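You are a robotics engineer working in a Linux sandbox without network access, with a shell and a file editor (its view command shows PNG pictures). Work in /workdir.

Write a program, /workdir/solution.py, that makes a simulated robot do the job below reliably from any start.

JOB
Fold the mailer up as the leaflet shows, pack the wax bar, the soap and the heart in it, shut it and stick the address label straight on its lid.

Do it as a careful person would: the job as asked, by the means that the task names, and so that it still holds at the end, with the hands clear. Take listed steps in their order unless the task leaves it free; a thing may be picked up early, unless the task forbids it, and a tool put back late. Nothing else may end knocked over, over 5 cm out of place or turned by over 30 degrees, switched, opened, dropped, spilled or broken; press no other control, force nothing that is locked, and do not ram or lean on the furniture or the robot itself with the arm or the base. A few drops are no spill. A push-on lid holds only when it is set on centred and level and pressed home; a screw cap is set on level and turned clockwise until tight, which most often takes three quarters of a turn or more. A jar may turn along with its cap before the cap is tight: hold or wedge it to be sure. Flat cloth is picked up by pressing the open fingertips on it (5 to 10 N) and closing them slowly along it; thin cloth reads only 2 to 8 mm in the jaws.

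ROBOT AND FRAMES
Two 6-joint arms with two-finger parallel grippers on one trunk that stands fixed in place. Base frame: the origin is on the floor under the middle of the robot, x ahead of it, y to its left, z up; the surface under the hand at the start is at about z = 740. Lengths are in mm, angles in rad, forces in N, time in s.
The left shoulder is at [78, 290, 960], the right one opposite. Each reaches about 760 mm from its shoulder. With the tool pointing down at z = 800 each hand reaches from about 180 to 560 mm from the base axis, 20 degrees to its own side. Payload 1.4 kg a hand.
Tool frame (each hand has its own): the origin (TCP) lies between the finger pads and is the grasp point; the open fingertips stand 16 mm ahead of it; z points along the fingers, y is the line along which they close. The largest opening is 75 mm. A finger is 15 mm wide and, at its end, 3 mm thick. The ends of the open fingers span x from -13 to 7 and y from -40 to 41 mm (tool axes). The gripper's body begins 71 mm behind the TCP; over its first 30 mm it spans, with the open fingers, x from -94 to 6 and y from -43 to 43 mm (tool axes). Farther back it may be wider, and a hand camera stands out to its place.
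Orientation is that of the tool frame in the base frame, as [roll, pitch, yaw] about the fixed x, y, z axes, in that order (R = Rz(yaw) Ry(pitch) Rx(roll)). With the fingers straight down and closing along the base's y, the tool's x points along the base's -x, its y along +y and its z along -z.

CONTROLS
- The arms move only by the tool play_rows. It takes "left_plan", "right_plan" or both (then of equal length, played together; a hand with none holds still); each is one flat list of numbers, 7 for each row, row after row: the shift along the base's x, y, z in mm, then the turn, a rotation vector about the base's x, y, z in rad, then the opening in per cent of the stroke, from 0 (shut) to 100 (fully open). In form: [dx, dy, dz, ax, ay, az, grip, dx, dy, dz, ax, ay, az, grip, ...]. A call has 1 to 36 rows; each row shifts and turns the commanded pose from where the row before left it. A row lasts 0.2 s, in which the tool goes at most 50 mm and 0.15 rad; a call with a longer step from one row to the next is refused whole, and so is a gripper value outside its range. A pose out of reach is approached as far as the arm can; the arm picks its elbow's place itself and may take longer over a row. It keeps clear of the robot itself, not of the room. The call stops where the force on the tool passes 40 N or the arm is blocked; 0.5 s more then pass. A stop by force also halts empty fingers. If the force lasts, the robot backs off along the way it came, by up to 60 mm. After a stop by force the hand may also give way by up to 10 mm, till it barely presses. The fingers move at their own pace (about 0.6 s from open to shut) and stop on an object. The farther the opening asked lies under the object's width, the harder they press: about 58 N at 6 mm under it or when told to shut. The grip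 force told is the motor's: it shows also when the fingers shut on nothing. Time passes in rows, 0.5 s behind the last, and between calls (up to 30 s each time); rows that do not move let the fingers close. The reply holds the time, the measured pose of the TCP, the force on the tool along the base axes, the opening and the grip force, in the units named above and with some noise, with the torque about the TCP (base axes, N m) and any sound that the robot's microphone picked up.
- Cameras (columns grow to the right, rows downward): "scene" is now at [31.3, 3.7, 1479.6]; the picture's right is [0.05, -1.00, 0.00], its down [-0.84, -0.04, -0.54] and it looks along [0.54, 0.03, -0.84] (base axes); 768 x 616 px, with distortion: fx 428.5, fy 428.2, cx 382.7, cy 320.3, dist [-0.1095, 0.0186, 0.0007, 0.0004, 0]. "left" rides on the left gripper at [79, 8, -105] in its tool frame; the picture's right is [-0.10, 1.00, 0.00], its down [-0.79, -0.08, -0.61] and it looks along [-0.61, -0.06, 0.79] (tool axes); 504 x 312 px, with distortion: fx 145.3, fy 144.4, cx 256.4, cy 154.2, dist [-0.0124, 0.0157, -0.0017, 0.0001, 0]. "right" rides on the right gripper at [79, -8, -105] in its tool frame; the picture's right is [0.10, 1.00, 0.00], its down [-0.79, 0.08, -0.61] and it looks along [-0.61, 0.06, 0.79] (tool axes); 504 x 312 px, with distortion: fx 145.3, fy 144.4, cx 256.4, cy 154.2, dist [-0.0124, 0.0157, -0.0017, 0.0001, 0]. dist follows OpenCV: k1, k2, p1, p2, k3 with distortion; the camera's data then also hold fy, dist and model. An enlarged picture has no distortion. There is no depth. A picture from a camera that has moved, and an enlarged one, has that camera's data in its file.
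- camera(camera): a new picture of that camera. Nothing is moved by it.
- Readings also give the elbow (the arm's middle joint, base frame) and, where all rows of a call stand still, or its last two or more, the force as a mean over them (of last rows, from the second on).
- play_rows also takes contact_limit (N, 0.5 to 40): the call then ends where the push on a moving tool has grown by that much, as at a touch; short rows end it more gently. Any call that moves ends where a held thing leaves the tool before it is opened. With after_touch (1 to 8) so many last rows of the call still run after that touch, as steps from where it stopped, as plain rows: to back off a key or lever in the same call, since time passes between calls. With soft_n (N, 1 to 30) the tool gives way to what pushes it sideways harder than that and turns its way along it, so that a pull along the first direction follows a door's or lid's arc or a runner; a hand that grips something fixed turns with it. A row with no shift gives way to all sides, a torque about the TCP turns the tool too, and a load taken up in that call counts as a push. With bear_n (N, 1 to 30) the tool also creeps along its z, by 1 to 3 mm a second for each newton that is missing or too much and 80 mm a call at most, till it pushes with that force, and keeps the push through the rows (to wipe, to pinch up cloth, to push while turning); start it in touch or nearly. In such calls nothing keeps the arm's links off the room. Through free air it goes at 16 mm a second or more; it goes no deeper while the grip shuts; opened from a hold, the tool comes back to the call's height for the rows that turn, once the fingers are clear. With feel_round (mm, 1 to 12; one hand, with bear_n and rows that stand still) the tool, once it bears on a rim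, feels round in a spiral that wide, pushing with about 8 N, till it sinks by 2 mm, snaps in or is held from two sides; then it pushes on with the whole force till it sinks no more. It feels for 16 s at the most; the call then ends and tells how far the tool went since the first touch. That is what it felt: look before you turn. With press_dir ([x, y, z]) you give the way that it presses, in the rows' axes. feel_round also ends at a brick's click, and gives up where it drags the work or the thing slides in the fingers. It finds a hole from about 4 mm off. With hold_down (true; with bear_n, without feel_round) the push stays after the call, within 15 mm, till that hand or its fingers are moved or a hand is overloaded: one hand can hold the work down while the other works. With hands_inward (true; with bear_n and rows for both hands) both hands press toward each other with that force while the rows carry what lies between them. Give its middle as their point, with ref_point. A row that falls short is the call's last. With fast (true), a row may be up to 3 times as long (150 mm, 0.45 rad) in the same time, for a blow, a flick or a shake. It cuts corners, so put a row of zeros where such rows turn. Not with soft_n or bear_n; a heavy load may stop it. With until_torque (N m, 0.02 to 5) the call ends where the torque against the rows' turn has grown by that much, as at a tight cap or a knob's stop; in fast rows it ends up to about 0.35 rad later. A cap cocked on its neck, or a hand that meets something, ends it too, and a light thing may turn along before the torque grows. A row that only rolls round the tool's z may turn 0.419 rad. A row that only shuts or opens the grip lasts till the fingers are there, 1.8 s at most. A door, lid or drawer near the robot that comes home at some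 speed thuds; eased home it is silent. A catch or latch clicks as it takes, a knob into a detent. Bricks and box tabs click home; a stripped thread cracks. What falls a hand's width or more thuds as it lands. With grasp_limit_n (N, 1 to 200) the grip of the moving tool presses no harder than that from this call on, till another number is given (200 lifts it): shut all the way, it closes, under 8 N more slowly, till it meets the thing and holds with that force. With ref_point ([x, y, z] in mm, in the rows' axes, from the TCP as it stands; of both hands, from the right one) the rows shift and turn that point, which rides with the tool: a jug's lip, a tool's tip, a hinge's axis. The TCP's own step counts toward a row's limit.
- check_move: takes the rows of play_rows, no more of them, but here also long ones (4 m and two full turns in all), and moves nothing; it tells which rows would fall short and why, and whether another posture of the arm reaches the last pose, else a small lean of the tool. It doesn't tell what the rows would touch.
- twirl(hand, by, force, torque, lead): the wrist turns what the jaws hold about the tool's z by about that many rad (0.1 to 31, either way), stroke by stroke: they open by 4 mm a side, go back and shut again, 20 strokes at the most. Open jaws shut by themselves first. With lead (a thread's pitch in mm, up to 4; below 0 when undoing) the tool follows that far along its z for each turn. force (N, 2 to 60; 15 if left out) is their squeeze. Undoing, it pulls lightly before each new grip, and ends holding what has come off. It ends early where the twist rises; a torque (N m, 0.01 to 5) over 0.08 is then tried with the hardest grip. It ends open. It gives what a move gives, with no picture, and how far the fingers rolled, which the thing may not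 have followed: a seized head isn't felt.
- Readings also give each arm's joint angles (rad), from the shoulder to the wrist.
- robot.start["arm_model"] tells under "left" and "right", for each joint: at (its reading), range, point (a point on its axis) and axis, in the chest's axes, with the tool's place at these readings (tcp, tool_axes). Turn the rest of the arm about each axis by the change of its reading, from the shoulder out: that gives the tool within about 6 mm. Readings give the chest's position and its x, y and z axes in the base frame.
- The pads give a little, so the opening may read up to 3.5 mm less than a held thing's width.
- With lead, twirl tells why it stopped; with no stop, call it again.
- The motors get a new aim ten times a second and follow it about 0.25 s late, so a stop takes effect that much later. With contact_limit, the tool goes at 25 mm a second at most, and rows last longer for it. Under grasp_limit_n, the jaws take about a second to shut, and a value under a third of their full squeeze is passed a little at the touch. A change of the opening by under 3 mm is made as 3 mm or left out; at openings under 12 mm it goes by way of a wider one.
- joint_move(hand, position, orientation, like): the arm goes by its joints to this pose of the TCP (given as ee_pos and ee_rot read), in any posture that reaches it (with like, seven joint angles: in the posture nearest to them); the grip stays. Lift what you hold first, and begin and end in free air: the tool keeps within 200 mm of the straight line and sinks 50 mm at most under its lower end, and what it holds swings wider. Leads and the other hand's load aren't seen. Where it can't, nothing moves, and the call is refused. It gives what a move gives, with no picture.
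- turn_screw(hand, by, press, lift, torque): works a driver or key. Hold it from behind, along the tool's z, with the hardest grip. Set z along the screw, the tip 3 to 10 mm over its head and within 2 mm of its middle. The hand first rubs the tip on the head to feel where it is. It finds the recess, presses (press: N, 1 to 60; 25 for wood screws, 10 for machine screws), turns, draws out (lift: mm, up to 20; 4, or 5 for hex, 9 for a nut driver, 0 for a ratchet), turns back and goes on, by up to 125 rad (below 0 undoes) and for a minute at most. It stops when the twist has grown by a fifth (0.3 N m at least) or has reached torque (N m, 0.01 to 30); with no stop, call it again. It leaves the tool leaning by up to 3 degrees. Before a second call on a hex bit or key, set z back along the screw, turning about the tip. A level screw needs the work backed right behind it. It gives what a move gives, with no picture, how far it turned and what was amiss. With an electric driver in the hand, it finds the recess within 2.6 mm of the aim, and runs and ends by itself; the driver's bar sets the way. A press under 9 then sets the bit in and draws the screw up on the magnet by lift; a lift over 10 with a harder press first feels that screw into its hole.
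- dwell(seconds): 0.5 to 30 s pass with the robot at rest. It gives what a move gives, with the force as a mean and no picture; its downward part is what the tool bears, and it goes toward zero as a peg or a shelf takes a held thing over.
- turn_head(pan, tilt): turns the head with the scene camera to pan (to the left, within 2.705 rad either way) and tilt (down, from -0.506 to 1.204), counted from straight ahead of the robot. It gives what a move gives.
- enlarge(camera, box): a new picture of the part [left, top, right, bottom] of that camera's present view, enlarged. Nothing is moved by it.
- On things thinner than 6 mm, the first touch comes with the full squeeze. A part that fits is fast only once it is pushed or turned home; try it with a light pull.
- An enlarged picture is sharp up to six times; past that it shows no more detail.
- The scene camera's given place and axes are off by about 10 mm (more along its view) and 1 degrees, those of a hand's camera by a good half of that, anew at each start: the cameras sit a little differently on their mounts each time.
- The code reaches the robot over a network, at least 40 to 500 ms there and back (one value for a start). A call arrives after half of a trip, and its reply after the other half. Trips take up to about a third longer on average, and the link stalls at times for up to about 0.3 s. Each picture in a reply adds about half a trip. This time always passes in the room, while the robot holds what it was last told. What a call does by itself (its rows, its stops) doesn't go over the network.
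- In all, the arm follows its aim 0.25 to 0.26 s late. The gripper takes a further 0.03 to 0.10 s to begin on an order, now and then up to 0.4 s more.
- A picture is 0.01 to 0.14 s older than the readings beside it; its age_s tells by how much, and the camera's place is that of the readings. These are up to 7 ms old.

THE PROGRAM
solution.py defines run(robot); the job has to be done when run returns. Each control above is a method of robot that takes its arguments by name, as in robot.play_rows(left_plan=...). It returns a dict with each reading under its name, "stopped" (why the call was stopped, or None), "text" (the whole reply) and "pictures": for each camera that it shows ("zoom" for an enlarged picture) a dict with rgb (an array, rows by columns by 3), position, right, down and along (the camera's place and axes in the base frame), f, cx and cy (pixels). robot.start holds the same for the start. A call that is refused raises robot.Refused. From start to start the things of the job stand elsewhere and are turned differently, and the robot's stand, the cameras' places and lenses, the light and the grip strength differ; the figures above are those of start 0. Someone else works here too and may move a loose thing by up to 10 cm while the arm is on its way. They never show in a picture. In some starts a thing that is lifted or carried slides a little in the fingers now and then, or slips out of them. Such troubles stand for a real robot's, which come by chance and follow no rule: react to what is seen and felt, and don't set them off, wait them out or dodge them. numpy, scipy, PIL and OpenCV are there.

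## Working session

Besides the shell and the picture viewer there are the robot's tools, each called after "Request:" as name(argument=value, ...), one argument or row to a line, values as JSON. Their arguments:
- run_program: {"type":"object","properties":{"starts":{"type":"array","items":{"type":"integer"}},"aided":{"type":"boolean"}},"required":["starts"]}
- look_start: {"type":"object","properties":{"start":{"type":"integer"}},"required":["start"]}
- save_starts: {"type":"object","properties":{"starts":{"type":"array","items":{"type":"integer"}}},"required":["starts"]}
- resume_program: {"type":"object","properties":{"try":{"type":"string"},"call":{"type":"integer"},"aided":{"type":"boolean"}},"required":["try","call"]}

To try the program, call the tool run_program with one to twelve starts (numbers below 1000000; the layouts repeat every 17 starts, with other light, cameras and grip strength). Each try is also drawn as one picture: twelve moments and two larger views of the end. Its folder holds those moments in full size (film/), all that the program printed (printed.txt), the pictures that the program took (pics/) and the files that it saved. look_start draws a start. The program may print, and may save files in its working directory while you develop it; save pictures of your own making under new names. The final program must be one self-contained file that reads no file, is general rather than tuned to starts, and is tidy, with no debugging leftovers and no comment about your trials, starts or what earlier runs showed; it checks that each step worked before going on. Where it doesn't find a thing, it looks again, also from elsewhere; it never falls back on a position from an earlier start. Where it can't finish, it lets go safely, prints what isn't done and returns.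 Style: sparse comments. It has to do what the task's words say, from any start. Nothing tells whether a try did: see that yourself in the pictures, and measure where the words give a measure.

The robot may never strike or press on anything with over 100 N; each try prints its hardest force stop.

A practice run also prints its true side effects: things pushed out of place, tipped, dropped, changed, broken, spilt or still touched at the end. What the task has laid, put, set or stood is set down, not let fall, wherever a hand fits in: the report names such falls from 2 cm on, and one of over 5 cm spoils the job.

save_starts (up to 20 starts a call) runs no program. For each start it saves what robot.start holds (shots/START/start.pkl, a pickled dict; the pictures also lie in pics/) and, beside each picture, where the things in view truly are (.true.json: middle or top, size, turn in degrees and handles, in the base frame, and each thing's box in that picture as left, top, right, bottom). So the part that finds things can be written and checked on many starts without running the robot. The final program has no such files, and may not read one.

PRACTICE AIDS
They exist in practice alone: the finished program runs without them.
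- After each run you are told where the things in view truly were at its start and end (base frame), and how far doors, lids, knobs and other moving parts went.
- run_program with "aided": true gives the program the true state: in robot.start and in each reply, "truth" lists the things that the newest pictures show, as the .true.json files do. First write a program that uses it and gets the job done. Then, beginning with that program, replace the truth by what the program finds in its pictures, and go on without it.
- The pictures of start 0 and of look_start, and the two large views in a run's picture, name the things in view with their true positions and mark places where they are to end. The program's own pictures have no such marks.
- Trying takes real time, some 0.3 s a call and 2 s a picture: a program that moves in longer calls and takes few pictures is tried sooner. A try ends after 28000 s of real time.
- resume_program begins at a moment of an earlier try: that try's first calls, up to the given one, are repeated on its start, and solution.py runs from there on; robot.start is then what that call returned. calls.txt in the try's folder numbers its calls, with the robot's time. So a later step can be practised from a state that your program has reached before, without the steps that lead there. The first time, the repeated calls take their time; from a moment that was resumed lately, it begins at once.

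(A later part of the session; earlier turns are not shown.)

```bash
cd /workdir && sed -n 1181,1700p solution.py
```

```text
    def look(self, *creases, radius=260):
        """Finds the mailer's place and the angles of the given creases, each within its range, anew."""
        rig = self.rig
        view = rig.close_up(apply(self.mailer.place, (0, 30, 60)), radius)
        hidden = arm_mask(view, shapes_now(rig))
        groups = [[self.name(n) for n in c[0].split("+")] for c in creases]

        def fit(mailer):
            mailer = fit_mailer(view, hidden, mailer, [], (14, 8))[0]
            for i, (_, *angles) in enumerate(creases):
                mailer = scan_crease(view, hidden, mailer, groups[i], angles, sum(groups[i + 1:], []))
            return fit_mailer(view, hidden, mailer, sum(groups, []))

        best = fit(self.mailer)
        if best[1] < 0.7:
            elsewhere = fit(search_mailer(view, hidden, self.mailer))
            best = elsewhere if elsewhere[1] > 1.2 * best[1] else best
        if best[1] > 0.25:
            self.mailer = best[0]
        else:
            expect(radius < 400, "the mailer is not to be made out")
            self.look(*creases, radius=420)
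        return self.mailer.angle

    def carry(self, hand, place, tilt=np.eye(4)):
        """Slides the held mailer to another place and tilts it there. Gives the hand's pose without the tilt."""
        rig, start = self.rig, self.mailer.place
        held = inv(start) @ rig.way[hand].t
        rig.move({hand: [blend(start, place, s) @ held for s in np.linspace(0, 1, 5)] + [place @ tilt @ held]}, 12)
        self.mailer = Mailer(place, self.mailer.angle)
        return place @ held


# ---- Walls and ears ----

GRIP = 15
FRONT, BACK, BACK_EAR, LID = ("front", 70, 100), ("back", 55, 100), ("back ear", -70, 140), ("lid", -12, 14)


def get_under_lid(b, up, push):
    """Rolls a finger under the end of the tuck and lifts the lid on it. Tells whether the lid came up."""
    rig, offset = b.rig, up * Z

    def roll(p, lean, force=(0, 0, 0), lean_x=0):
        return b.way(p + offset, (lean_x, lean, 180), force, off=(0, -2, 0))

    def lifted(angle, lean, y=293, push=push, lean_x=0):
        p = b.on("tuck", (-30, y, 0), {"back": angle, "lid": angle, "tuck": angle / 4})[0]
        inward = unit(vec(-30, 59, 0) - p)
        return roll(p, lean, push * inward + 0.1 * angle * np.cross(inward, X), lean_x)

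    before, edge = vec(-30, 301, 0), vec(-30, 294, 0)
    b.go(L, roll(before + (0, 2, 45), -20))
    rig.move({L: [roll(before + (0, 1, 15), -20), roll(before, -20), roll(before, -20, (0, 0, -2))]}, 8)
    rig.move({L: [roll(edge, -20, force) for force in ((0, -1, -2), (0, -4, -2), (0, -4, -1.5))]}, 4)
    rig.move({L: roll(edge, -20, (0, -3, -1))}, 4)
    felt = (rig.tip(L) - roll(edge, -20).t[:3, 3]) @ b.mailer.place[:3, :3]
    offset = offset + np.clip(felt * (0, 1, 0.6), (0, -6, -1), (0, 0, 2))
    rolling = [roll(edge, -5, (0, -3, -0.5)), lifted(0.5, 5), lifted(1.5, 20), lifted(2.5, 56), lifted(4, 62, 275, 1)]
    rig.move({L: rolling}, 4)
    rig.move({L: [lifted(8, 62, 275, 0, -20), b.way((-30, 255, 80), (-33, 65, 183))]}, 8)
    return b.look(("back", 0, 40), ("lid", 0, 30), ("tuck", 0, 20))["back"] > 6


def raise_back(b, most):
    """Lifts the lid on a finger and pushes the back wall over."""
    rig = b.rig

    def at(angle, force=0.0):
        return b.push("back", {"back": angle}, (-30, 104, -1.5), (0, max(135 - angle, 5), 180), force)

    b.press(R, (-25, -42, 2), (-1, -53, 179), 15)
    if b.mailer.angle["back"] < 25:
        under = any(get_under_lid(b, *how) for how in ((1, 3.5), (2, 5), (0, 4.5)))
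        expect(under, "the finger doesn't get under the lid")
        arc = ((226, 91, (-32, 72, 185)), (181, 87, (-28, 72, 185)), (135, 87, (-24, 71, 180)),
               (102, 80, (-15, 57, 180)), (73, 68, (-10, 45, 180)))
        rig.move({L: [b.way((-30, y, z), lean) for y, z, lean in arc]}, 10)
    else:
        b.go(L, Way(backed(at(b.mailer.angle["back"] - 20).t, 50), 0))
    rig.move({R: Way(force=-20 * Z)})
    rig.move({L: [at(a, 2) for a in (85, 100, 112, 125)] + [at(138, 8), at(most, 12)]}, 12)
    rig.ask("dwell", seconds=4)
    away = [b.way((-30, 120, 50), (-10, 55, 180)), b.way((-30, 200, 120), (-10, 45, 180))]
    rig.move({L: [at(a) for a in (140, 130, 115, 100, 85)] + away}, 14)
    b.mailer = b.mailer.bent({"back": 85, "lid": 0, "tuck": 0, "left back ear": -15, "right back ear": -15})
    b.leave(R)


def raise_front(b):
    rig, a = b.rig, b.mailer.angle
    grab = b.push("tuck", {}, (-30, 275, CARD / 2), (-25, 90 - a["back"] - a["lid"] - a["tuck"], 180), gap=50)
    b.approach(L, Way(backed(grab.t, 50), 50))
    rig.move({L: grab}, 15)
    rig.grip(L, 0, grasp_limit_n=GRIP)
    expect(rig.width(L) > 1, "the tuck is not in the fingers")
    level_again = b.carry(L, level(425, 45, -25), about(PANELS["back"].crease, -24))
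    low = (0, -54, 180)
    b.go(R, b.way((-35, -140, 40), low))
    rig.move({R: [b.way((-35, -135, 7), low), b.way((-35, -102, 5), low)]}, 12)
    rig.move({L: level_again}, 10)
    b.leave(L, 50, 10, gap=40)
    b.press(L, (-30, 16, 2), (-22, 3, 180), 22, 16)
    b.look(("front", 5, 35), ("back", 65, 95))
    over_front(b)


def over_front(b):
    rig = b.rig

    def at(angle, force=0):
        return b.push("front", {"front": angle}, (-35, -102, -1.5), (0, -curve(angle, {110: 56, 130: 50}), 180), force)

    b.fold(R, [at(a, curve(a, {20: 4, 40: 6, 90: 6, 110: 3.5, 130: 3.5, 140: 8})) for a in range(20, 141, 10)])
    rig.move({R: [at(a) for a in (130, 110, 90, 65)] + [b.way((-35, -140, 75), (0, -45, 180))]}, 14)
    b.leave(L)


def hold_front(b, x, lean):
    """Pinches the front wall with the hand that doesn't work on this side, and stands the wall up."""
    rig, hand, angle = b.rig, b.holder, b.mailer.angle["front"]
    grab = b.push("front", {}, (x, -96, CARD / 2), (lean, 0, 180), gap=36)
    grab.t = pose(grab.t[:3, 3], about(b.mailer.crease("front"), angle - 90)[:3, :3] @ grab.t[:3, :3])
    b.approach(hand, Way(backed(grab.t, 25, 35), 36))
    rig.move({hand: grab}, 12)
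    rig.grip(hand, 0, grasp_limit_n=GRIP)
    expect(rig.width(hand) > 1, "the front wall is not in the fingers")
    if angle < 86:
        rig.move({hand: about(b.mailer.crease("front"), 87 - angle) @ grab.t})
        b.mailer.angle["front"] = 87


def push_ear(b, ear, p, behind, leans):
    """Pushes the ear at p up to the last of the angles for which the hand's lean is given, and lets it spring back."""
    rig, hand = b.rig, b.worker

    def at(angle, force=0.0):
        return b.push(ear, {ear: angle}, p, curve(angle, leans), force)

    now, most = b.mailer.angle[b.name(ear)], max(leans)
    rest = 0.61 * most
    if now > rest - 15:
        return
    before = at(max(now - behind, -65))
    b.go(hand, Way(backed(before.t, 45, 15), 0))
    rig.move({hand: [before, at(now, 1)]}, 12)
    b.fold(hand, [at(a, curve(a, {75: 2.0, 100: 1.2})) for a in (*range(0, most - 5, 15), most) if a > now + 5])
    away = shifted(backed(at(rest - 13).t, 20), 50 * Z) if most > 90 else backed(at(rest - 20).t, 45)
    rig.move({hand: [at(a) for a in np.linspace(most - 10, rest, 3)] + [away]}, 14)
    b.mailer = b.mailer.bent({b.name(ear): rest})


def fold_ears(b):
    """The back ear takes two pushes: the hand has to turn on the way, and can't do so beside the lid's wing."""
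    front = {0: (35, -18, -6), 40: (41, -22, -12), 80: (52, -7, -11), 120: (46, 5, -10), 160: (36, 10, -10)}
    push_ear(b, "front ear", (137, -92, -2), 25, front)
    b.look(BACK, BACK_EAR)
    push_ear(b, "back ear", (139, 87, -2), 32, {0: (58, 2, -80), 35: (60, -1, -86), 75: (53, -33, -99)})
    expect(b.look(BACK, BACK_EAR)[b.name("back ear")] > 25, "the back ear doesn't follow the finger")
    push_ear(b, "back ear", (140, 87, -2), 25,
             {45: (53, -18, 25), 90: (48, -22, 3), 120: (43, -18, -8), 160: (37, -26, -16)})


def side_way(b, outer, over, force=0.0):
    """The inner finger on the side flap, with the outer wall at an angle and the inner wall turned over from it."""
    total = outer + over
    gap = curve(total, {70: 0, 110: 60, 180: 60, 225: 44, 250: 28})
    lean = curve(total, {30: 50, 70: 40, 100: 30, 180: 20, 225: 10, 250: 3})
    top = min(0.7 * over, 90)
    angles, tilt = {"outer": outer, "top": top, "inner": over - top}, curve(total, {60: 0, 120: -10})
    return b.push("inner", angles, (208, -35, -1.5), (lean, tilt, -90), force, gap=gap, off=(0, gap / 2, 0))


def raise_side(b):
    """Raises the outer side wall and breaks the creases at its top."""
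    rig, hand = b.rig, b.worker
    held = rig.way[b.holder].t
    rig.move({b.holder: pose(held[:3, 3] + 22 * Z, turn(b.mailer.place[:3, 1], -6 * b.side) @ held[:3, :3])}, 10)
    low = (49, 0, -90)
    b.go(hand, b.way((255, -38, 40), low))
    rig.move({hand: [b.way((246, -38, 8), low), b.way((212, -38, 7), low)]}, 12)
    rig.move({b.holder: [held, Way(force=-12 * Z)]}, 8)
    rising = [side_way(b, a, 10, 1.5) for a in range(10, 91, 16)]
    b.fold(hand, rising + [side_way(b, 90, a, 3) for a in range(25, 101, 15)], 2)
    back = [side_way(b, *a) for a in ((90, 80), (80, 55), (60, 35), (35, 25))]
    rig.move({hand: back + [shifted(back[-1].t, 60 * Z)]}, 14)


def stand_back(b):
    """Pushes the back wall upright by the lid; only then do its ears fit under the side wall's top."""
    rig, hand, back = b.rig, b.worker, b.mailer.angle["back"]

    def at(angle, force=0.0):
        return b.push("lid", {"back": angle}, (76, 200, -1), (58, curve(angle, {55: -10, 85: -5}), -90), force)

    b.go(hand, Way(backed(at(back - 16).t, 90), 0))
    rig.move({hand: at(back - 16)}, 12)
    rig.move({hand: [at(back - 5, 0.3), at(88, 0.8), at(88, 0.8)]}, 6)
    rig.move({hand: [at(73), backed(at(73).t, 90)]}, 12)


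def roll_side(b):
    """Holds the outer wall up with one finger, rolls the inner wall over with the other and squeezes the two."""
    rig, hand = b.rig, b.worker

    def cup(over, outer=90, force=(-2, 0, -3)):
        top = min(0.65 * over, 90)
        angles = {"outer": outer, "top": top, "inner": over - top}
        inner = b.on("inner", (207, -35, 0), angles)[0]
        outer = b.on("outer", (98.25 + curve(over, {50: 54, 90: 42, 135: 28, 160: 22}), -35, 0), angles)[0]
        dx, _, dz = outer - inner
        return b.way((inner + outer) / 2, (math.degrees(math.atan2(-dz, dx)), -12, -90), force, math.hypot(dx, dz))

    def astride(gap, z, lean=0):
        return b.way((98.5 + (62 - z) * max(-lean, 0) * DEG - max(gap, 9) / 2, -35, z), (lean, -12, -90), (-0.5, 0, 0),
                     gap)

    first = cup(60, 85, (0, 0, 0))
    leaning = about(b.mailer.crease(b.name("outer")), b.mailer.angle[b.name("outer")] - 95)
    before = pose(apply(leaning, first.t[:3, 3]), first.t[:3, :3])
    b.go(hand, Way(shifted(before, b.mailer.place[:3, :3] @ (36 * b.side, 0, 12)), first.gap))
    rig.move({hand: [before, first, cup(65, 90, (-2, 0, -1))]}, 10, grasp_limit_n=25)
    b.fold(hand, [cup(over) for over in range(80, 129, 16)], 0)
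    rig.move({hand: [astride(44, 26, 12), astride(40, 13), astride(40, 13, -11)]}, 5)
    for squeeze in (4, 6, 8):
        rig.move({hand: astride(31, 13, -11)}, 5, grasp_limit_n=25)
        closing = [astride(22, 13, -9), astride(12, 13.5, -5), astride(0, 14, -1)]
        rig.move({hand: closing + [astride(0, 14, 2)] * 2 + [astride(0, 14)] * 3}, 2)
        draw_down(b, squeeze)
        if rig.clicked:
            break
    rig.move({hand: [Way(gap=20), Way(shifted(rig.way[hand].t, 3 * Z), 40), Way(shifted(rig.way[hand].t, 35 * Z), 60),
                     b.way((110, -35, 125), (15, -12, -90), gap=70)]}, 12, grasp_limit_n=GRIP)


def draw_down(b, squeeze):
    """Slides a light grip down the rolled wall, which draws its tabs into the slots."""
    rig, hand = b.rig, b.worker
    wall = apply(inv(b.mailer.place), rig.tip(hand))[0] * b.side

    def along(z, gap, force=0):
        return b.way((wall, -35, z), (0, -12, -90), (0, 0, -force), gap)

    rig.move({hand: [Way(gap=15)] * 2 + [along(18, 15)]}, 8)
    rig.grip(hand, 0, grasp_limit_n=squeeze)
    rig.move({hand: [along(5, 0, 19), along(5, 0, 19), along(5, 0)]}, 3)


def seat_side(b):
    """Presses the side wall's top home, at other places too as long as the tabs haven't clicked."""
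    rig, hand = b.rig, b.worker

    def at(x, z):
        return b.way((x, -22, z), (-2, -18, 0))

    b.approach(hand, at(93, 90))
    for x in (93, 90, 95):
        rig.move({hand: [Way(), at(x, 74)]}, 8)
        rig.settle(hand, at(x, 74).t[:3, 3])
        rig.move({hand: [Way(shifted(rig.way[hand].t, -9 * Z), force=-f * Z) for f in (0, 5)]}, 6)
        for force in (12, 19):
            rig.move({hand: Way(force=-force * Z)})
        if rig.clicked:
            break
    b.leave(hand)


# ---- Lid ----

def fold_tuck(b):
    rig, hand, a = b.rig, b.worker, b.mailer.angle
    flat = inv(b.mailer.bent({"back": 90, "lid": 0, "tuck": 0}).poses()["tuck"]) @ b.way((50, 59, 211), (50, 0, 0)).t

    def at(tuck, lid=0.0):
        return b.mailer.bent({"tuck": tuck, "lid": a["lid"] + lid}).poses()["tuck"] @ flat

    b.go(hand, Way(backed(at(a["tuck"]), 30, 15), 40))
    rig.move({hand: at(a["tuck"])}, 12)
    rig.grip(hand, 0, grasp_limit_n=25)
    rig.move({hand: [at(tuck, -tuck / 12) for tuck in np.linspace(a["tuck"], 93, 8)]}, 10)
    rig.ask("dwell", seconds=3)
    rig.move({hand: [at(75, -3), at(50)]}, 12)
    b.leave(hand, 35, 15, gap=40)
    a["tuck"] = 45


def twist_wing(b):
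    """Breaks the wing's crease in a pinch: a push on the flat wing would bend the lid instead."""
    rig, hand, now = b.rig, b.worker, b.mailer.angle[b.name("wing")]
    flat = b.push("wing", {"wing": 0}, (124, 192, CARD / 2), (57, -b.mailer.angle["lid"], 0)).t

    def at(angle):
        return about(b.mailer.crease(b.name("wing")), angle) @ flat

    b.go(hand, Way(backed(at(now), 40), 44))
    rig.move({hand: at(now)}, 12)
    rig.grip(hand, 0, grasp_limit_n=25)
    rig.move({hand: [at(a) for a in np.linspace(now, 78, 6)] + [Way()] * 3}, 10)
    rig.move({hand: [at(55), at(38), Way(gap=30), Way(), backed(at(38), 40)]}, 12)
    b.mailer.angle[b.name("wing")] = 35


def fold_wing(b, most):
    rig, hand = b.rig, b.worker

    def at(angle, force=0.0):
        tilt = curve(angle, {-25: 8, 0: 12, 30: 10, 120: -20, 155: -38})
        return b.push("wing", {"wing": angle}, (133, 180, -2), (57, tilt, 0), force)

    if b.mailer.angle[b.name("wing")] < 30:
        twist_wing(b)
    now = b.mailer.angle[b.name("wing")]
    b.go(hand, Way(backed(at(now - 30).t, 35), 0))
    rig.move({hand: [at(now - 30), at(now, 0.7)]}, 12)
    b.fold(hand, [at(a, curve(a, {45: 1.5, 75: 2.6, 100: 1.9})) for a in (*range(50, most - 7, 15), most) if a > now])
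    rig.move({hand: [at(a) for a in (most - 12, 120, 95)] + [backed(at(80).t, 30, 10)]}, 14)
    b.mailer.angle[b.name("wing")] = 90


def lead_lid(b):
    """Wedges the corner of lid and tuck between the fingers and leads it down, the tuck behind the front wall."""
    rig, hand = b.rig, b.worker

    def corner(lid, tuck, across=0.0, along=0.0, gap=None):
        """The front finger on the tuck, pushing across and along the lid, and the rear one on the lid or a gap away."""
        def tips(angle):
            angles = {"lid": lid, "tuck": angle}
            return b.on("lid", (10, 210.9, 0), angles)[0], b.on("tuck", (10, 278.9, 0), angles)[0]

        rear, front = tips(max(tuck, 112))
        span, normal = rear - front, b.on("lid", Z, {"lid": lid})[1]
        gap = gap or np.linalg.norm(span)
        force, slope = across * normal + along * np.cross(X, normal), math.degrees(math.atan2(span[2], span[1]))
        way = b.way(tips(tuck)[1] + gap / 2 * unit(span), (33, 0, 0), force, gap)
        way.t = pose(way.t[:3, 3], turn(b.mailer.place[:3, 0], slope) @ way.t[:3, :3])
        return way

    lid = b.mailer.angle["lid"]
    b.approach(hand, Way(backed(corner(lid, 22, gap=66).t, 10, 10), 66))
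    rig.move({hand: [corner(lid, 35, gap=66), corner(lid + 1, 60, 0.5, 1.5, 66), corner(lid + 3, 85, 0, 3, 64),
                     corner(lid + 4, 106, 0, 4, 58)]}, 8)
    rig.move({hand: [corner(lid + 4, 112, 0, 4)] * 3 + [corner(lid + 4, 121, 0, 3)] * 5}, grasp_limit_n=25)
    rig.move({hand: [corner(a, 121, 2.2, curve(a, {20: 3.0, 60: 1.5})) for a in np.linspace(lid + 4, 68, 7)[1:]]}, 6)


def press_lid(b):
    """Presses the lid with the rear finger while the front one clears the front wall. Tells whether it went home."""
    rig, hand = b.rig, b.worker

    def pressing(lid, force, gap=62):
        return b.push("lid", {"lid": lid}, (10, 205, 0), (22, -25, 0), force, gap=gap, off=(0, -gap / 2, 0))

    if b.parked(hand):
        b.approach(hand, pressing(45, 0))
    else:
        rig.move({hand: pressing(70, 2.5, 42)}, 6)
    rig.move({hand: [pressing(a, f) for a, f in ((71, 2.5), (72, 2.5), (80, 3.5), (90, 4))]}, 6)
    for f in (8, 14):
        rig.move({hand: Way(force=-f * Z)})
    rig.ask("dwell", seconds=3)
    height = rig.tip(hand)[2] - TABLE
    b.leave(hand)
    return height < 60


# ---- Goods ----

HEART = vec(*[(25.5 * math.sin(t) ** 3, 4 + 1.59 * np.dot((13, -5, -2, -1), np.cos(t * np.arange(1, 5))))
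              for t in np.linspace(0, 2 * math.pi, 32)])
GOODS = {"wax bar": flat_outline(vec((45, -20.5), (45, 20.5))),
         "soap": flat_outline(vec((34, -23.5), (34, 23.5))),
         "heart": HEART}
# Where the jaws take each thing: their middle in its frame, the bearing across them, and the width between them.
GRASPS = {"wax bar": [(0, 0, 0, 41)],
          "soap": [(0, 0, 0, 47)],
          "heart": [(0, 9, 90, 51), (-6.5, 3.3, 46, 45), (6.5, 3.3, -46, 45)]}
THICK = 16.0
PACK_LEAN = 36
FREE = vec(400, 380, TABLE + THICK)


def rim_of(name, place):
    return apply(place, np.pad(GOODS[name], ((0, 0), (0, 1))))


def colours(view):
    """Masks of each thing's colour, of its paper band and of the bare table, all measured against the table."""
    r, g, b = np.log(np.moveaxis(cv2.GaussianBlur(view.rgb, (3, 3), 0), -1, 0) + 8.0)
    u, v = (d - np.median(d[view.wood] if view.wood.any() else d) for d in (r - g, b - g))
    own = {"wax bar": (v > 0.5) & (v + 2 * u > 0.45) & (u < 0.2),
           "soap": (u < -0.04) & (u > -0.35) & (v < -0.13),
           "heart": u > 0.4}
    return own, (v > 0.2) & (np.abs(u + 0.2) < 0.2), (np.abs(u) < 0.1) & (np.abs(v) < 0.13) | view.teal


def find_left_edge(view, edge):
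    grid = np.moveaxis(np.mgrid[edge + 40:640:4, 380:600:2, TABLE:TABLE + 1], 0, -1)[:, :, 0]
    return 380 + 2 * (view.sample(colours(view)[2], view.project(grid)).mean(0) > 0.25).sum()


def find_good(view, hidden, name, near, reach, edge):
    """The thing's place within reach of the point near on the level where it lies, or None."""
    own, paper, bare = colours(view)
    vote = np.where(own[name], 1.0, np.where(bare | np.any(list(own.values()), 0), -1.0, 0.3 * paper)) * (1 - hidden)
    cell, k = 1.5, 46

    def ground(image, middle, n):
        grid = middle + cell * np.moveaxis(np.mgrid[-n:n + 1, -n:n + 1, :1], 0, -1)[:, :, 0]
        return grid, view.sample(image, view.project(grid))

    grid, seen = ground(own[name] * (1 - hidden), near + THICK / 2 * Z, int(reach / cell))
    seen = cv2.GaussianBlur(np.float32(seen * (grid[..., 0] > edge)), (0, 0), 15, borderType=cv2.BORDER_CONSTANT)
    middle = grid[np.unravel_index(seen.argmax(), seen.shape)]
    grid, seen = ground(vote, middle, k + 30)
    ray = middle - view.pose[:3, 3]
    best = (0, None)
    for yaw in range(0, 360 if name == "heart" else 180, 3):
        slices = [stencil(GOODS[name], yaw, cell, k, z * THICK * ray[:2] / ray[2]) for z in np.linspace(-0.45, 0.45, 4)]
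        score = cv2.matchTemplate(seen, np.max(slices, 0), cv2.TM_CCORR)
        i, j = np.unravel_index(score.argmax(), score.shape)
        best = max(best, (score[i, j], level(*grid[i + k, j + k, :2], yaw, near[2])), key=lambda b: b[0])
    share = best[0] * cell ** 2 / cv2.contourArea(np.float32(GOODS[name]))
    return best[1] if share > 0.42 else None


def see_goods(b, names):
    """Finds the things on the table, where need be with the left hand's camera."""
    rig, middle = b.rig, vec(b.edge + 250, 290, TABLE)
    view = rig.close_up(middle, 380)
    hidden = arm_mask(view, shapes_now(rig))
    found = {n: find_good(view, hidden, n, middle, 310, b.edge - 30) for n in names}
    for x, y, spin in ((400, 300, 180), (380, 120, 200), (300, 420, 160), (390, -20, 130)):
        missing = [n for n in names if found[n] is None]
        if missing:
            b.go(L, Way(hand_pose((x, y, TABLE + 230), -10, 0, spin), 75))
            view = rig.hand_view(L)
            hidden = arm_mask(view, shapes_now(rig))
            found |= {n: find_good(view, hidden, n, vec(x + 60, y, TABLE), 260, b.edge - 30) for n in missing}
    for n in names:
        if found[n] is None:
            raise Failed(f"the {n} is not to be seen")
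    return found


def grasp_pose(grip, lean, tilt=0):
    """The hand at a level frame whose y runs from jaw to jaw, leaning toward its camera."""
    return grip @ hand_pose((-lean / 11, 0, 6 + abs(tilt) / 3), lean, tilt, 0)


def leeway(b, t):
    shapes, dots = [Shape(b.rig.arm[L], shifted(t, up * Z), 70) for up in (0, 50)], b.standing()[::3]
    return min(min(100 * s.room - 12, s.off_trunk() - 12, s.off_table() - 5, s.distance(dots).min()) for s in shapes)


def grasps(b, name, place, others, leans):
    """The ways for the left hand to take the thing, the best first: grip in the thing's frame, width, lean, tilt."""
    ways = []
    for (x, y, bearing, width), flip, lean, tilt in itertools.product(GRASPS[name], (0, 180), leans, (0, -8, 8)):
        grip = level(x, y, bearing + flip, 0)
        room = leeway(b, grasp_pose(place @ grip, lean, tilt))
        jaws = apply(place @ grip, [(0, s * (width / 2 + 12), 0) for s in (1, -1)])
        free = min([np.linalg.norm(rim_of(n, p)[:, None] - jaws, axis=-1).min() for n, p in others.items()] + [20])
        if room > 0:
            ways.append((min(room, 12) + free - abs(tilt) - abs(lean - 15) / 5, (grip, width, lean, tilt)))
    return [way for _, way in sorted(ways, key=lambda w: -w[0])]


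def holds(rig, width):
    return abs(rig.width(L) - width) < 7


def tip_over(b, place, bearing):
    """Sweeps the flat of the fingers over the height of a lying thing, which lays it down if it stands on edge."""
    for lean, flip in itertools.product((-20, -10, 0, 10, 25), (0, 180)):
        grip = level(*place[:2, 3], bearing + flip, TABLE + THICK + 5)
        ahead = math.copysign(1, grip[:3, 1] @ (FREE - grip[:3, 3]))
        start, end = (grasp_pose(grip @ pose((8, ahead * y, 0)), lean) for y in (-45, 25))
        if min(leeway(b, start), leeway(b, end)) > 2:
            b.go(L, Way(shifted(start, 50 * Z), 0))
            return b.rig.move({L: [start, end, shifted(end, 50 * Z)]}, 8)


def pick(b, name, place, grip, width, lean, tilt):
    """Takes the thing and lifts it a little. Gives the pose of the hand where it took it, or None."""
    rig, gap = b.rig, min(width + 24, 72)
    b.go(L, Way(backed(grasp_pose(place @ grip, lean, tilt), 25, 35), gap))
    view = rig.hand_view(L, [130, 50, 380, 205])
    seen = find_good(view, arm_mask(view, shapes_now(rig)[:1]), name, place[:3, 3], 50, b.edge - 30)
    if seen is None:
        return None
    if name != "heart" and seen[:3, 0] @ place[:3, 0] < 0:
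        seen = seen @ level(0, 0, 180, 0)
    if np.linalg.norm(seen[:3, 3] - place[:3, 3]) < 25 and abs(wrap(yaw_of(seen) - yaw_of(place))) < 20:
        low = grasp_pose(seen @ grip, lean, tilt)
        rig.move({L: [shifted(low, 25 * Z), low]}, 10)
        # Far out the fingertips may meet the table early.
        low = shifted(low, max(rig.tip(L)[2] - low[2, 3] - 3, 0) * Z)
        rig.settle(L, low[:3, 3], 1.5, tries=2)
        rig.grip(L, 0, grasp_limit_n=GRIP)
        if holds(rig, width) and rig.move({L: shifted(low, 38 * Z)}, 10, holding=True) and holds(rig, width):
            b.misses = 0
            return low
        if rig.width(L) > 25:
            rig.move({L: shifted(low, 2 * Z)}, 10)
        b.leave(L, 15, 50, gap)
    b.misses += 1
    if b.misses % 4 == 0:
        draw_near(b, place)
    elif b.misses > 1:
        tip_over(b, place, 60 * b.misses)
    return None


def set_down(b, t, width):
    rig = b.rig
    rig.move({L: [shifted(t, 6 * Z), shifted(t, -0.5 * Z)]}, 6)
    rig.move({L: [Way(gap=width + 5)] * 3})


def put_on_table(b, t, width):
```

```bash
cd /workdir && sed -n 1701,2222p solution.py
```

```text
    if holds(b.rig, width):
        b.bring(L, Way(shifted(t, max(b.rig.way[L].t[2, 3] - t[2, 3], 40) * Z), 0), 50)
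    if b.rig.width(L) > 30:
        set_down(b, t, width)
        b.leave(L, 15, 50, width + 16)


def draw_near(b, place):
    """Draws a thing that can't be grasped where it lies toward the free part of the table, with a finger on its top."""
    top = place[:3, 3] + THICK * Z
    toward = unit(FREE - top)
    start, end = finger_pose(L, top), finger_pose(L, top + 90 * toward)
    b.go(L, Way(shifted(start, 45 * Z), 0))
    b.rig.move({L: [start, Way(force=-5 * Z), Way(end, 0, 2 * toward - 5 * Z)]}, 10)
    b.leave(L)


def in_the_way(name, place):
    """Tells whether the thing lies where the blank is turned or where the hand gets under its lid."""
    x, y, _ = rim_of(name, place).T
    return (y < np.where((x > 315) & (x < 490), 398, 298)).any()


# Spots by the table's left edge: how far ahead, and how far in from it.
SPOTS = ((560, 0), (565, 92), (470, 0), (370, 0), (270, 0), (635, 48), (232, 92))


def park_good(b, name, found):
    """Puts the thing down where the folding leaves it alone and the hand can take it again for packing."""
    place, others = found[name], {n: p for n, p in found.items() if n != name}
    spots = [vec(x, min(b.left_edge - 36, 458) - y, TABLE) for x, y in SPOTS]
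    spots = [p for p in spots if p[0] > b.edge + 45 and all(np.linalg.norm(p - o[:3, 3]) > 88 for o in others.values())]
    ways = grasps(b, name, place, others, (-25, -10, 5, 15, 25, 35, 45))
    for way, spot, swing in itertools.product(ways, spots, (0, -20, 20, -40, 40, -80, 80)):
        goal = level(*spot[:2], math.degrees(math.atan2(300 - spot[1], 60 - spot[0])) + swing)
        there, clear = grasp_pose(goal, *way[2:]), not in_the_way(name, shifted(goal @ inv(way[0]), -5 * Y))
        if clear and min(leeway(b, there), leeway(b, grasp_pose(goal, PACK_LEAN))) > 4:
            if pick(b, name, place, *way) is not None:
                put_on_table(b, there, way[1])
            break
    else:
        draw_near(b, place)
    b.park(L)


def clear_goods(b):
    for _ in range(6):
        found = see_goods(b, GOODS)
        left = [n for n, p in found.items() if in_the_way(n, p)]
        if not left:
            return b.park(L)
        park_good(b, max(left, key=lambda n: found[n][1, 3]), found)
    raise Failed("the goods can't be moved out of the way")


def packed(b):
    """The things whose colour shows on the mailer's floor, each with the x of its middle and the y of its rear end."""
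    view = b.rig.close_up(apply(b.mailer.place, (0, 0, 20)), 330)
    own, grid = colours(view)[0], np.mgrid[-86:87:2, -56:57:2, 14:15].reshape(3, -1).T
    uv = view.project(apply(b.mailer.place, grid))
    seen = {n: grid[view.sample(own[n], uv) > 0.5] for n in GOODS}
    return {n: (p[:, 0].mean(), np.percentile(p[:, 1], 99) - 2) for n, p in seen.items() if len(p) > 70}


def misplaced(name, x, rear):
    """The shift that takes a packed thing out of the way of the lid's wings and tuck."""
    side, front = abs(x) + GRASPS[name][0][3] / 2, rear - np.ptp(GOODS[name][:, 0])
    return vec(-8 * np.sign(x) if side > 80 else 0, -43 - front if front < -50 else 0, 0)


def in_mailer(b, x, up, back=0.0, y=4):
    return backed(grasp_pose(b.mailer.place @ level(x, y, -90, CARD + up), PACK_LEAN, -np.clip(x, -35, 35) / 6), back)


def way_in(b, x):
    """Low round the lid and in from the front."""
    return [in_mailer(b, -250, 52, y=50), in_mailer(b, -150, 15, 95), in_mailer(b, x / 2, 15, 95),
            in_mailer(b, x, 54, 14), in_mailer(b, x, 24)]


def pack_good(b, name, x, found, up=0.0):
    rig, others = b.rig, {n: p for n, p in found.items() if n != name}
    ways = [way for way in grasps(b, name, found[name], others, (PACK_LEAN,)) if way[3] == 0]
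    if not ways:
        return park_good(b, name, found)
    width, taken, path = ways[0][1], pick(b, name, found[name], *ways[0]), way_in(b, x)
    if taken is None:
        return b.park(L)
    if b.bring(L, Way(path[0], 0), 50) and b.unmoved() and rig.move({L: path[1:]}, 18, holding=True):
        set_down(b, in_mailer(b, x, up, y=7), width)
        rig.move({L: path[-1]}, 10)
        rig.move({L: path[-2::-1]}, 28)
    else:
        put_on_table(b, taken, width)
    b.park(L)


def make_room(b, x, gap):
    """Parts two packed things with the backs of the jaws, aiming off against the way that they landed off."""
    rig, path, middle = b.rig, way_in(b, x), np.clip(-5.5 - x, -8, 3)
    b.approach(L, Way(path[0], 0))
    rig.move({L: path[1:]}, 28)
    rig.move({L: in_mailer(b, x, -1)}, 6)
    opening = [Way(in_mailer(b, x + (middle - x) * min(2 * s, 1), -1), gap * s) for s in np.linspace(0.1, 1, 10)]
    rig.move({L: opening + [Way()] * 3})
    rig.move({L: [Way(gap=gap - 12), in_mailer(b, middle, 24)]}, 10)
    rig.move({L: way_in(b, 0)[-2::-1]}, 28)
    b.park(L)


def draw_in(b, x, shift):
    """Shifts the packed thing that lies at x with a finger on its top."""
    rig, x = b.rig, np.clip(0.8 * x, -46, 46)
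    path, top = way_in(b, x), in_mailer(b, x, 11, y=4 - shift[1])
    shift = b.mailer.place[:3, :3] @ shift
    b.approach(L, Way(path[0], 0))
    rig.move({L: path[1:-1] + [shifted(top, 13 * Z)]}, 28)
    rig.move({L: [top, Way(force=-4 * Z)]}, 4)
    goal = rig.tip(L) + shift
    for drag in np.arange(0.7, 5, 0.7):
        if (goal - rig.tip(L)) @ unit(shift) > 1:
            rig.move({L: Way(shifted(top, shift), 0, drag * unit(shift) - 4 * Z)}, 4)
    b.leave(L, 14, 10)
    rig.move({L: way_in(b, np.clip(x, -35, 35))[-2::-1]}, 20)
    b.park(L)


# ---- Label ----

LABEL = flat_outline(vec((32, -42), (32, 42)))
FEEDER_TOP = 816.5


def whiteness(view, blot):
    return cv2.morphologyEx(view.rgb.min(2), cv2.MORPH_CLOSE, np.ones((blot, blot), np.uint8)).astype(np.float32)


def search_label(view, hidden, middle, reach, yaws):
    """Where on the level of middle a white label stands out most from the ground round it."""
    cell, k = 2.5, 29
    n = int(reach / cell) + k
    grid = middle + cell * np.moveaxis(np.mgrid[-n:n + 1, -n:n + 1, :1], 0, -1)[:, :, 0]
    uv = view.project(grid)
    white = np.log(view.sample(whiteness(view, 3), uv, 90) + 15)
    white[view.sample(hidden, uv) > 0.5] = np.log(90)
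    best = (-1e9, None)
    for yaw in yaws:
        inner, outer = stencil(LABEL, yaw, cell, k), stencil(LABEL + 12 * np.sign(LABEL), yaw, cell, k)
        outer[inner > 0] = 0
        score = cv2.matchTemplate(white, inner / inner.sum() - outer / outer.sum(), cv2.TM_CCORR)
        i, j = np.unravel_index(score.argmax(), score.shape)
        best = max(best, (score[i, j], pose(grid[i + k, j + k], turn(Z, yaw))), key=lambda b: b[0])
    return best[1]


def fit_label(view, hidden, place, spread, reaches=(14, 8, 4, 2, 2)):
    """Fits the label's pose, free to change by about spread; gives it with the share of its rim that fits."""
    rim, along = (np.column_stack([p, np.zeros(len(p))]) for p in along_polygon(LABEL, 2.0))
    scale = view.f[0] / np.linalg.norm(place[:3, 3] - view.pose[:3, 3])
    white, x = whiteness(view, int(3 * scale) | 1), np.zeros(6)

    def model(x):
        return place @ nudge(x * spread * np.repeat((1, DEG), 3))

    for reach in scale * vec(*reaches) / 1.5:
        uv = view.project(apply(model(x), rim))
        normal = view.project(apply(model(x), rim + np.cross(along, Z))) - uv
        side = view.project(apply(model(x), rim + along)) - uv
        across = side[:, ::-1] * (1, -1) / (np.linalg.norm(side, axis=1, keepdims=True) + 1e-9)
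        normal = across * np.sign((across * normal).sum(1, keepdims=True))
        s = np.arange(-reach - 2, reach + 2.01, 0.25)
        line = ndimage.gaussian_filter1d(view.sample(white, uv[:, None] + s[:, None] * normal[:, None]), 2, axis=1)
        drop = (line[:, :-16] - line[:, 16:]) * np.minimum(line[:, :-16] / np.percentile(line, 85), 1) ** 3
        uv = uv + s[8 + drop.argmax(1), None] * normal
        free = view.inside(uv, 4) & (view.sample(hidden, uv) < 0.5)
        ok = free & (drop.max(1) > 0.2 * np.percentile(line, 85))

        def error(x):
            return np.concatenate([((view.project(apply(model(x), rim)) - uv) * normal).sum(1) * ok, 0.3 * x])

        fit = optimize.least_squares(error, x, loss="cauchy", f_scale=max(reach / 4, 0.7), max_nfev=15)
        x = fit.x
    return model(x), (ok & (np.abs(fit.fun[:-6]) < max(1.2, 0.7 * scale))).sum() / max(free.sum(), 50)


def find_label(b):
    """Finds the label on its feeder, where need be with the right hand's camera."""
    rig, middle = b.rig, vec(450, -420, FEEDER_TOP)
    for y in (None, -330, -450):
        if y:
            b.go(R, Way(hand_pose((400, y, FEEDER_TOP + 170), -10, 0, 180), 75))
        view = rig.hand_view(R) if y else rig.close_up(middle, 300)
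        place = search_label(view, arm_mask(view, shapes_now(rig)), middle, 230, range(-180, 0, 4))
        view = view if y else rig.close_up(place[:3, 3], 110)
        place, share = fit_label(view, arm_mask(view, shapes_now(rig)), place, vec(10, 10, 0, 0, 0, 10))
        if share > 0.6:
            return place
    raise Failed("the label is not to be seen on its feeder")


def label_pinch(slant, roll, pitch=45, depth=14):
    """The hand's pose in the label's frame when it holds the label's near end."""
    return pose((0, depth - 42, 0), turn(X, -pitch) @ frame(turn(Z, slant) @ Y, roll * Z))


def take_label(b):
    """Peels the label off its feeder. Gives its pose in the hand."""
    rig, arm = b.rig, b.rig.arm[R]
    place = find_label(b)

    def merit(choice):
        shapes = [Shape(arm, backed(place @ label_pinch(*choice), back), 34) for back in (0, 50)]
        return min(min(s.room * 100, s.off_trunk(), 25) for s in shapes) - 0.2 * abs(choice[0])

    choice = max(((slant, roll) for slant in range(-30, 11, 5) for roll in (1, -1)), key=merit)
    b.go(R, Way(backed(place @ label_pinch(*choice), 45, 10), 34))
    view = rig.hand_view(R, [150, 60, 360, 190])
    place, share = fit_label(view, arm_mask(view, shapes_now(rig)[1:]), place, vec(10, 10, 3, 0, 0, 5))
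    expect(share > 0.6, "the label is not where it was")
    place[:3, 3] = view.on_level(view.project(place[:3, 3]), FEEDER_TOP)[0]
    pinch = place @ label_pinch(*choice, 45, 14 + 2 * b.tries)
    rig.move({R: [backed(pinch, 25), pinch]}, 6)
    rig.settle(R, pinch[:3, 3])
    low = rig.way[R].t
    closing = [Way(shifted(low, 12 * s * Z), 34 * (1 - s)) for s in (0.2, 0.4, 0.6, 0.8, 1, 1, 1)]
    rig.move({R: closing}, grasp_limit_n=GRIP)
    rig.move({R: [shifted(low, 30 * Z), shifted(low, 90 * Z)]}, 6)
    return inv(label_pinch(*choice, 0, 10))


def label_goal(b):
    return b.mailer.place @ pose((20, 0, 64))


def label_in_hand(rig, held):
    """The label's pose in the hand, with its shift and turn in the fingers as they are seen."""
    view, pinch = rig.close_up((rig.at(R) @ held)[:3, 3], 130), pose((0, -32, 0))
    drooping = rig.at(R) @ held @ pinch @ pose((0, 0, 0), turn(X, -7)) @ inv(pinch)
    seen, share = fit_label(view, arm_mask(view, shapes_now(rig)), drooping, vec(5, 3, 1, 4, 1, 5), (20, 12, 6, 3, 2))
    change = inv(rig.at(R) @ held) @ seen
    expect(share > 0.45, "the label is not in the fingers")
    return held @ pinch @ level(apply(change, pinch[:3, 3])[0], 0, yaw_of(change), 0) @ inv(pinch)


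def stick_label(b, held):
    rig = b.rig

    def hanging(up, pitch=34):
        return label_goal(b) @ pose((0, 42, up), turn(X, -pitch)) @ pose((0, -42, 0)) @ inv(held)

    def finger(x, y, up=0.0, force=0.0):
        return Way(label_goal(b) @ hand_pose((x, y, up), -30, 8, 170), 0, -force * Z)

    for _ in range(3):
        b.bring(R, Way(hanging(90, 16), 0), 85)
        if b.unmoved():
            break
    for up in (80, 74):
        rig.move({R: hanging(up, 16)}, 10)
        held = label_in_hand(rig, held)
    goal = label_goal(b)
    rig.move({R: hanging(26)}, 14)
    rig.move({R: [hanging(12), hanging(3)]}, 4)
    rig.move({R: goal @ pose((0, -22, 1), turn(X, -28)) @ pose((0, 22, 0)) @ inv(held)}, 4)
    b.go(L, Way(backed(finger(0, 22).t, 20, 30), 0))
    rig.move({L: [finger(0, 22, 6), finger(0, 22), finger(0, 22, 0, 7)]}, 6)
    end = rig.way[R].t
    rig.move({R: [Way(end @ pose((0, 6 * np.sign(end[2, 1]), 0)), 14)] * 3})
    rig.move({R: [shifted(rig.way[R].t, -back * goal[:3, 1] + up * Z) for back, up in ((25, 0), (50, 30))]}, 4)
    b.park(R)
    rig.move({L: [finger(0, 22), finger(0, 22, 8)]}, 8)
    for x, y in ((0, -10), (0, -34), (-22, -34), (-22, 0), (-22, 34), (0, 34), (22, 34), (22, 0), (22, -34)):
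        rig.move({L: [finger(x, y, 8), finger(x, y), finger(x, y, 0, 6), finger(x, y), finger(x, y, 8)]}, 12)
    b.leave(L)
    b.park(L)


def check_label(b):
    rig = b.rig
    b.look()
    view = rig.close_up(label_goal(b)[:3, 3], 130)
    hidden = arm_mask(view, shapes_now(rig))
    place = search_label(view, hidden, label_goal(b)[:3, 3], 30, yaw_of(b.mailer.place) + np.arange(-20, 21, 4))
    place, share = fit_label(view, hidden, place, vec(10, 10, 0, 0, 0, 10))
    on_lid = inv(b.mailer.place) @ place
    expect(share > 0.6 and abs(on_lid[0, 3]) < 55 and abs(on_lid[1, 3] - 1.5) < 16, "the label is not all on the lid")
    expect(abs(yaw_of(on_lid)) < 5, "the label is askew")


# ---- The job ----

def survey(rig):
    """Finds the table and the blank, and fits the cameras and the arms to it."""
    rig.travel({h: Way(PARK[h], 0) for h in HANDS})
    rig.look_at(vec(450, 0, TABLE))
    for _ in range(3):
        blank = find_flat_blank(rig.scene_view())
        view = rig.close_up(apply(blank, (0, 60, 0)), 340)
        if not locate_camera(view, blank, (30, 20, 12, 8, 5, 3, 3))[0]:
            continue
        rig.scene_fix = inv(view.given) @ view.pose
        if all(calibrate_arm(rig, h, blank) for h in HANDS) and lies_at(see_flat(rig), blank, 3):
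            break
    else:
        raise Failed("the flat mailer is not to be made out")
    shift = -np.append(np.mean([arm.x[6:8] for arm in rig.arm.values()], 0), 0)
    for hand, arm in rig.arm.items():
        arm.x[6:9] += shift
        rig.way[hand] = Way(shifted(rig.way[hand].t, shift), 0)
    rig.scene.pose = shifted(rig.scene.pose, shift)
    rig.scene_fix = inv(rig.scene.given) @ rig.scene.pose
    edge = find_table_edge(rig.scene)
    return Bench(rig, Mailer(shifted(blank, shift)), edge, find_left_edge(rig.scene, edge))


TRIES = 4
PACKING = level(417, 45, -60)


def back_wall(b):
    if b.mailer.angle["back"] < 10:
        b.mailer = slide_flat(b.rig, see_flat(b.rig), level(max(390, b.edge + 140), -10, 0), b.edge)
    raise_back(b, 156 + 3 * b.tries)
    b.park()
    angle = b.look(("back", 0, 90), ("left back ear+right back ear", -34, 0))
    expect(angle["back"] > 83.5 - 0.5 * b.tries, "the back wall doesn't stay up")


def front_wall(b):
    raise_front(b)
    b.park()
    expect(b.look(("front", 0, 120), BACK)["front"] > 68, "the front wall doesn't stay up")


def hold_at(b, place, x, press=8, lean=-40):
    if b.parked(b.holder):
        hold_front(b, x, lean)
    move_to(b, place, press)


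def move_to(b, place, press):
    b.carry(b.holder, place)
    b.rig.move({b.holder: Way(force=-press * Z)})


def release(b):
    b.leave(b.holder, 30, 40, gap=36)
    b.park(b.holder)


def ears(b, hand, place):
    b.turn_to(hand)
    hold_at(b, place, -58)
    b.look(FRONT, BACK)
    fold_ears(b)
    b.park(hand)
    release(b)
    angle = b.look(FRONT, BACK, ("front ear", -30, 140), BACK_EAR)
    expect(min(angle[b.name("front ear")], angle[b.name("back ear")]) > 82, "an ear doesn't stay in")


def side_wall(b, hand, raised_at, rolled_at):
    b.turn_to(hand)
    outer, rolled = b.name("outer"), ("outer+top+inner", 40, 90)
    if b.mailer.angle[outer] < 30:
        hold_at(b, raised_at, -20)
        if b.look(FRONT, BACK)["back"] < 84:
            stand_back(b)
        raise_side(b)
        b.park(hand)
        move_to(b, rolled_at, 10)
        b.mailer = b.mailer.bent({b.name("top"): 49, b.name("inner"): 4})
        expect(b.look(("outer", 0, 90), BACK)[outer] > 30, "the outer wall doesn't stay up")
    else:
        hold_at(b, rolled_at, -20, 10)
        b.look(FRONT, BACK)
    for _ in range(3):
        b.rig.clicked &= b.mailer.angle[outer] > 75
        if b.mailer.angle["back"] < 84:
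            stand_back(b)
        roll_side(b)
        b.park(hand)
        upright = ("front ear", "back ear") + (("outer", "top", "inner") if b.rig.clicked else ())
        b.mailer = b.mailer.bent({b.name(part): 90 for part in upright})
        if b.look(rolled, BACK)[outer] > 75:
            break
    release(b)
    expect(b.look(FRONT)[outer] > 75, "the inner wall doesn't stay rolled in")
    seat_side(b)
    b.park(hand)
    expect(b.look(rolled, FRONT, BACK)[outer] > 84 and (b.rig.clicked or b.tries > 1), "the tabs haven't clicked home")


def tuck(b):
    b.turn_to(R)
    hold_at(b, level(435, 95, -90), -45, 10, -46)
    b.look(("lid", -10, 10))
    fold_tuck(b)
    b.park(R)
    expect(b.look(LID, ("tuck", 0, 56))["tuck"] > 25, "the tuck doesn't stay folded")
    b.mailer = b.mailer.bent({"tuck": 48})


def wing(b, hand, place):
    b.turn_to(hand)
    hold_at(b, place, -45, 10, -46)
    b.look(LID)
    fold_wing(b, 158 + 5 * b.tries)
    b.park(hand)
    if hand == L:
        b.carry(b.holder, PACKING)
    release(b)
    expect(b.look(LID, ("wing", 0, 110))[b.name("wing")] > 82, "the wing doesn't stay folded")


def bring_back(b):
    b.turn_to(L)
    if not lies_at(b.mailer, PACKING, 28):
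        hold_at(b, PACKING, -45, 8, -46)
        release(b)
        b.look()


def pack(b):
    """Sets the wax bar and the soap down side by side, parts them and sets the heart between them, or else on them."""
    parted = drawn = 0
    for _ in range(14):
        inside = packed(b)
        left = [n for n in GOODS if n not in inside]
        astray = [(at[0], misplaced(n, *at)) for n, at in inside.items() if misplaced(n, *at).any()]
        if not left and (not astray or drawn == 4):
            return
        bring_back(b)
        if not left:
            draw_in(b, *astray[drawn % len(astray)])
            drawn += 1
        elif left[0] != "heart":
            pack_good(b, left[0], {"wax bar": -35, "soap": 33}[left[0]], see_goods(b, left))
        else:
            low, high = inside["wax bar"][0] + 20.5, inside["soap"][0] - 23.5
            if high - low < 52 and parted < 2:
                make_room(b, (low + high) / 2, 47 + 6 * parted)
                parted += 1
            else:
                pack_good(b, "heart", (low + high) / 2, see_goods(b, left), THICK if high - low < 48 else 7)
        b.look()
    raise Failed("the goods don't stay in the mailer")


def shut(b):
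    b.turn_to(L)
    if b.mailer.angle["lid"] < 15:
        bring_back(b)
    if b.mailer.angle["lid"] < 60:
        lead_lid(b)
    down = press_lid(b)
    b.go(L, b.way((110, 0, 190), (45, 0, 0), gap=62))
    from_side = b.rig.hand_view(L, [130, 30, 380, 185])
    hidden = arm_mask(from_side, shapes_now(b.rig))
    b.park()
    b.mailer = b.mailer.bent({"lid": 90.5, "tuck": 89})
    b.look()
    lid = scan_crease(from_side, hidden, b.mailer, ["lid"], (0, 90), ["tuck"]).angle["lid"]
    if lid < 75 or not down:
        b.mailer = b.mailer.bent({"lid": lid, "tuck": curve(lid, {55: 62, 70: 95})})
        raise Failed("the lid doesn't stay shut")


def label(b):
    stick_label(b, take_label(b))


STEPS = (("moving the goods aside", clear_goods),
         ("raising the back wall", back_wall),
         ("raising the front wall", front_wall),
         ("folding the right ears", ears, R, level(400, 55, -90)),
         ("folding the left ears", ears, L, level(385, 0, -90)),
         ("rolling the left wall", side_wall, L, level(400, 0, -90), level(400, 0, -90)),
         ("rolling the right wall", side_wall, R, level(400, 150, -90), level(400, 60, -90)),
         ("folding the tuck", tuck),
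         ("folding the right wing", wing, R, level(390, 50, -90)),
         ("folding the left wing", wing, L, level(380, -45, -90)),
         ("packing the goods", pack),
         ("shutting the lid", shut),
         ("sticking the label on", label),
         ("checking the label", check_label))


def let_go(b):
    rig = b.rig
    if rig.way[L].gap == 0 and rig.width(L) > 35 and b.mailer.angle["left wing"] > 60:
        set_down(b, shifted(rig.way[L].t, (TABLE + 8 - rig.tip(L)[2]) * Z), rig.width(L))
    for hand in (b.worker, b.holder):
        if not b.parked(hand):
            b.leave(hand, 30, 40, gap=min(rig.width(hand) + 20, 75))
            b.park(hand)


def carry_out(b, step, *arguments):
    """Does a step. Where it fails, the hands let go, and it is begun again from what is seen then."""
    for b.tries in range(TRIES):
        try:
            if b.tries:
                b.look()
            return step(b, *arguments)
        except Exception as failure:
            print("Trouble:", failure)
            let_go(b)
    raise Failed("it failed again and again")


def run(robot):
    todo = list(STEPS)
    try:
        b = survey(Rig(robot))
        while todo:
            carry_out(b, *todo[0][1:])
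            todo.pop(0)
        print("The mailer is folded, packed, shut and labelled.")
    except Exception as failure:
        print(f"Stopped, as {failure}. Not done:", ", ".join(name for name, *_ in todo))
```

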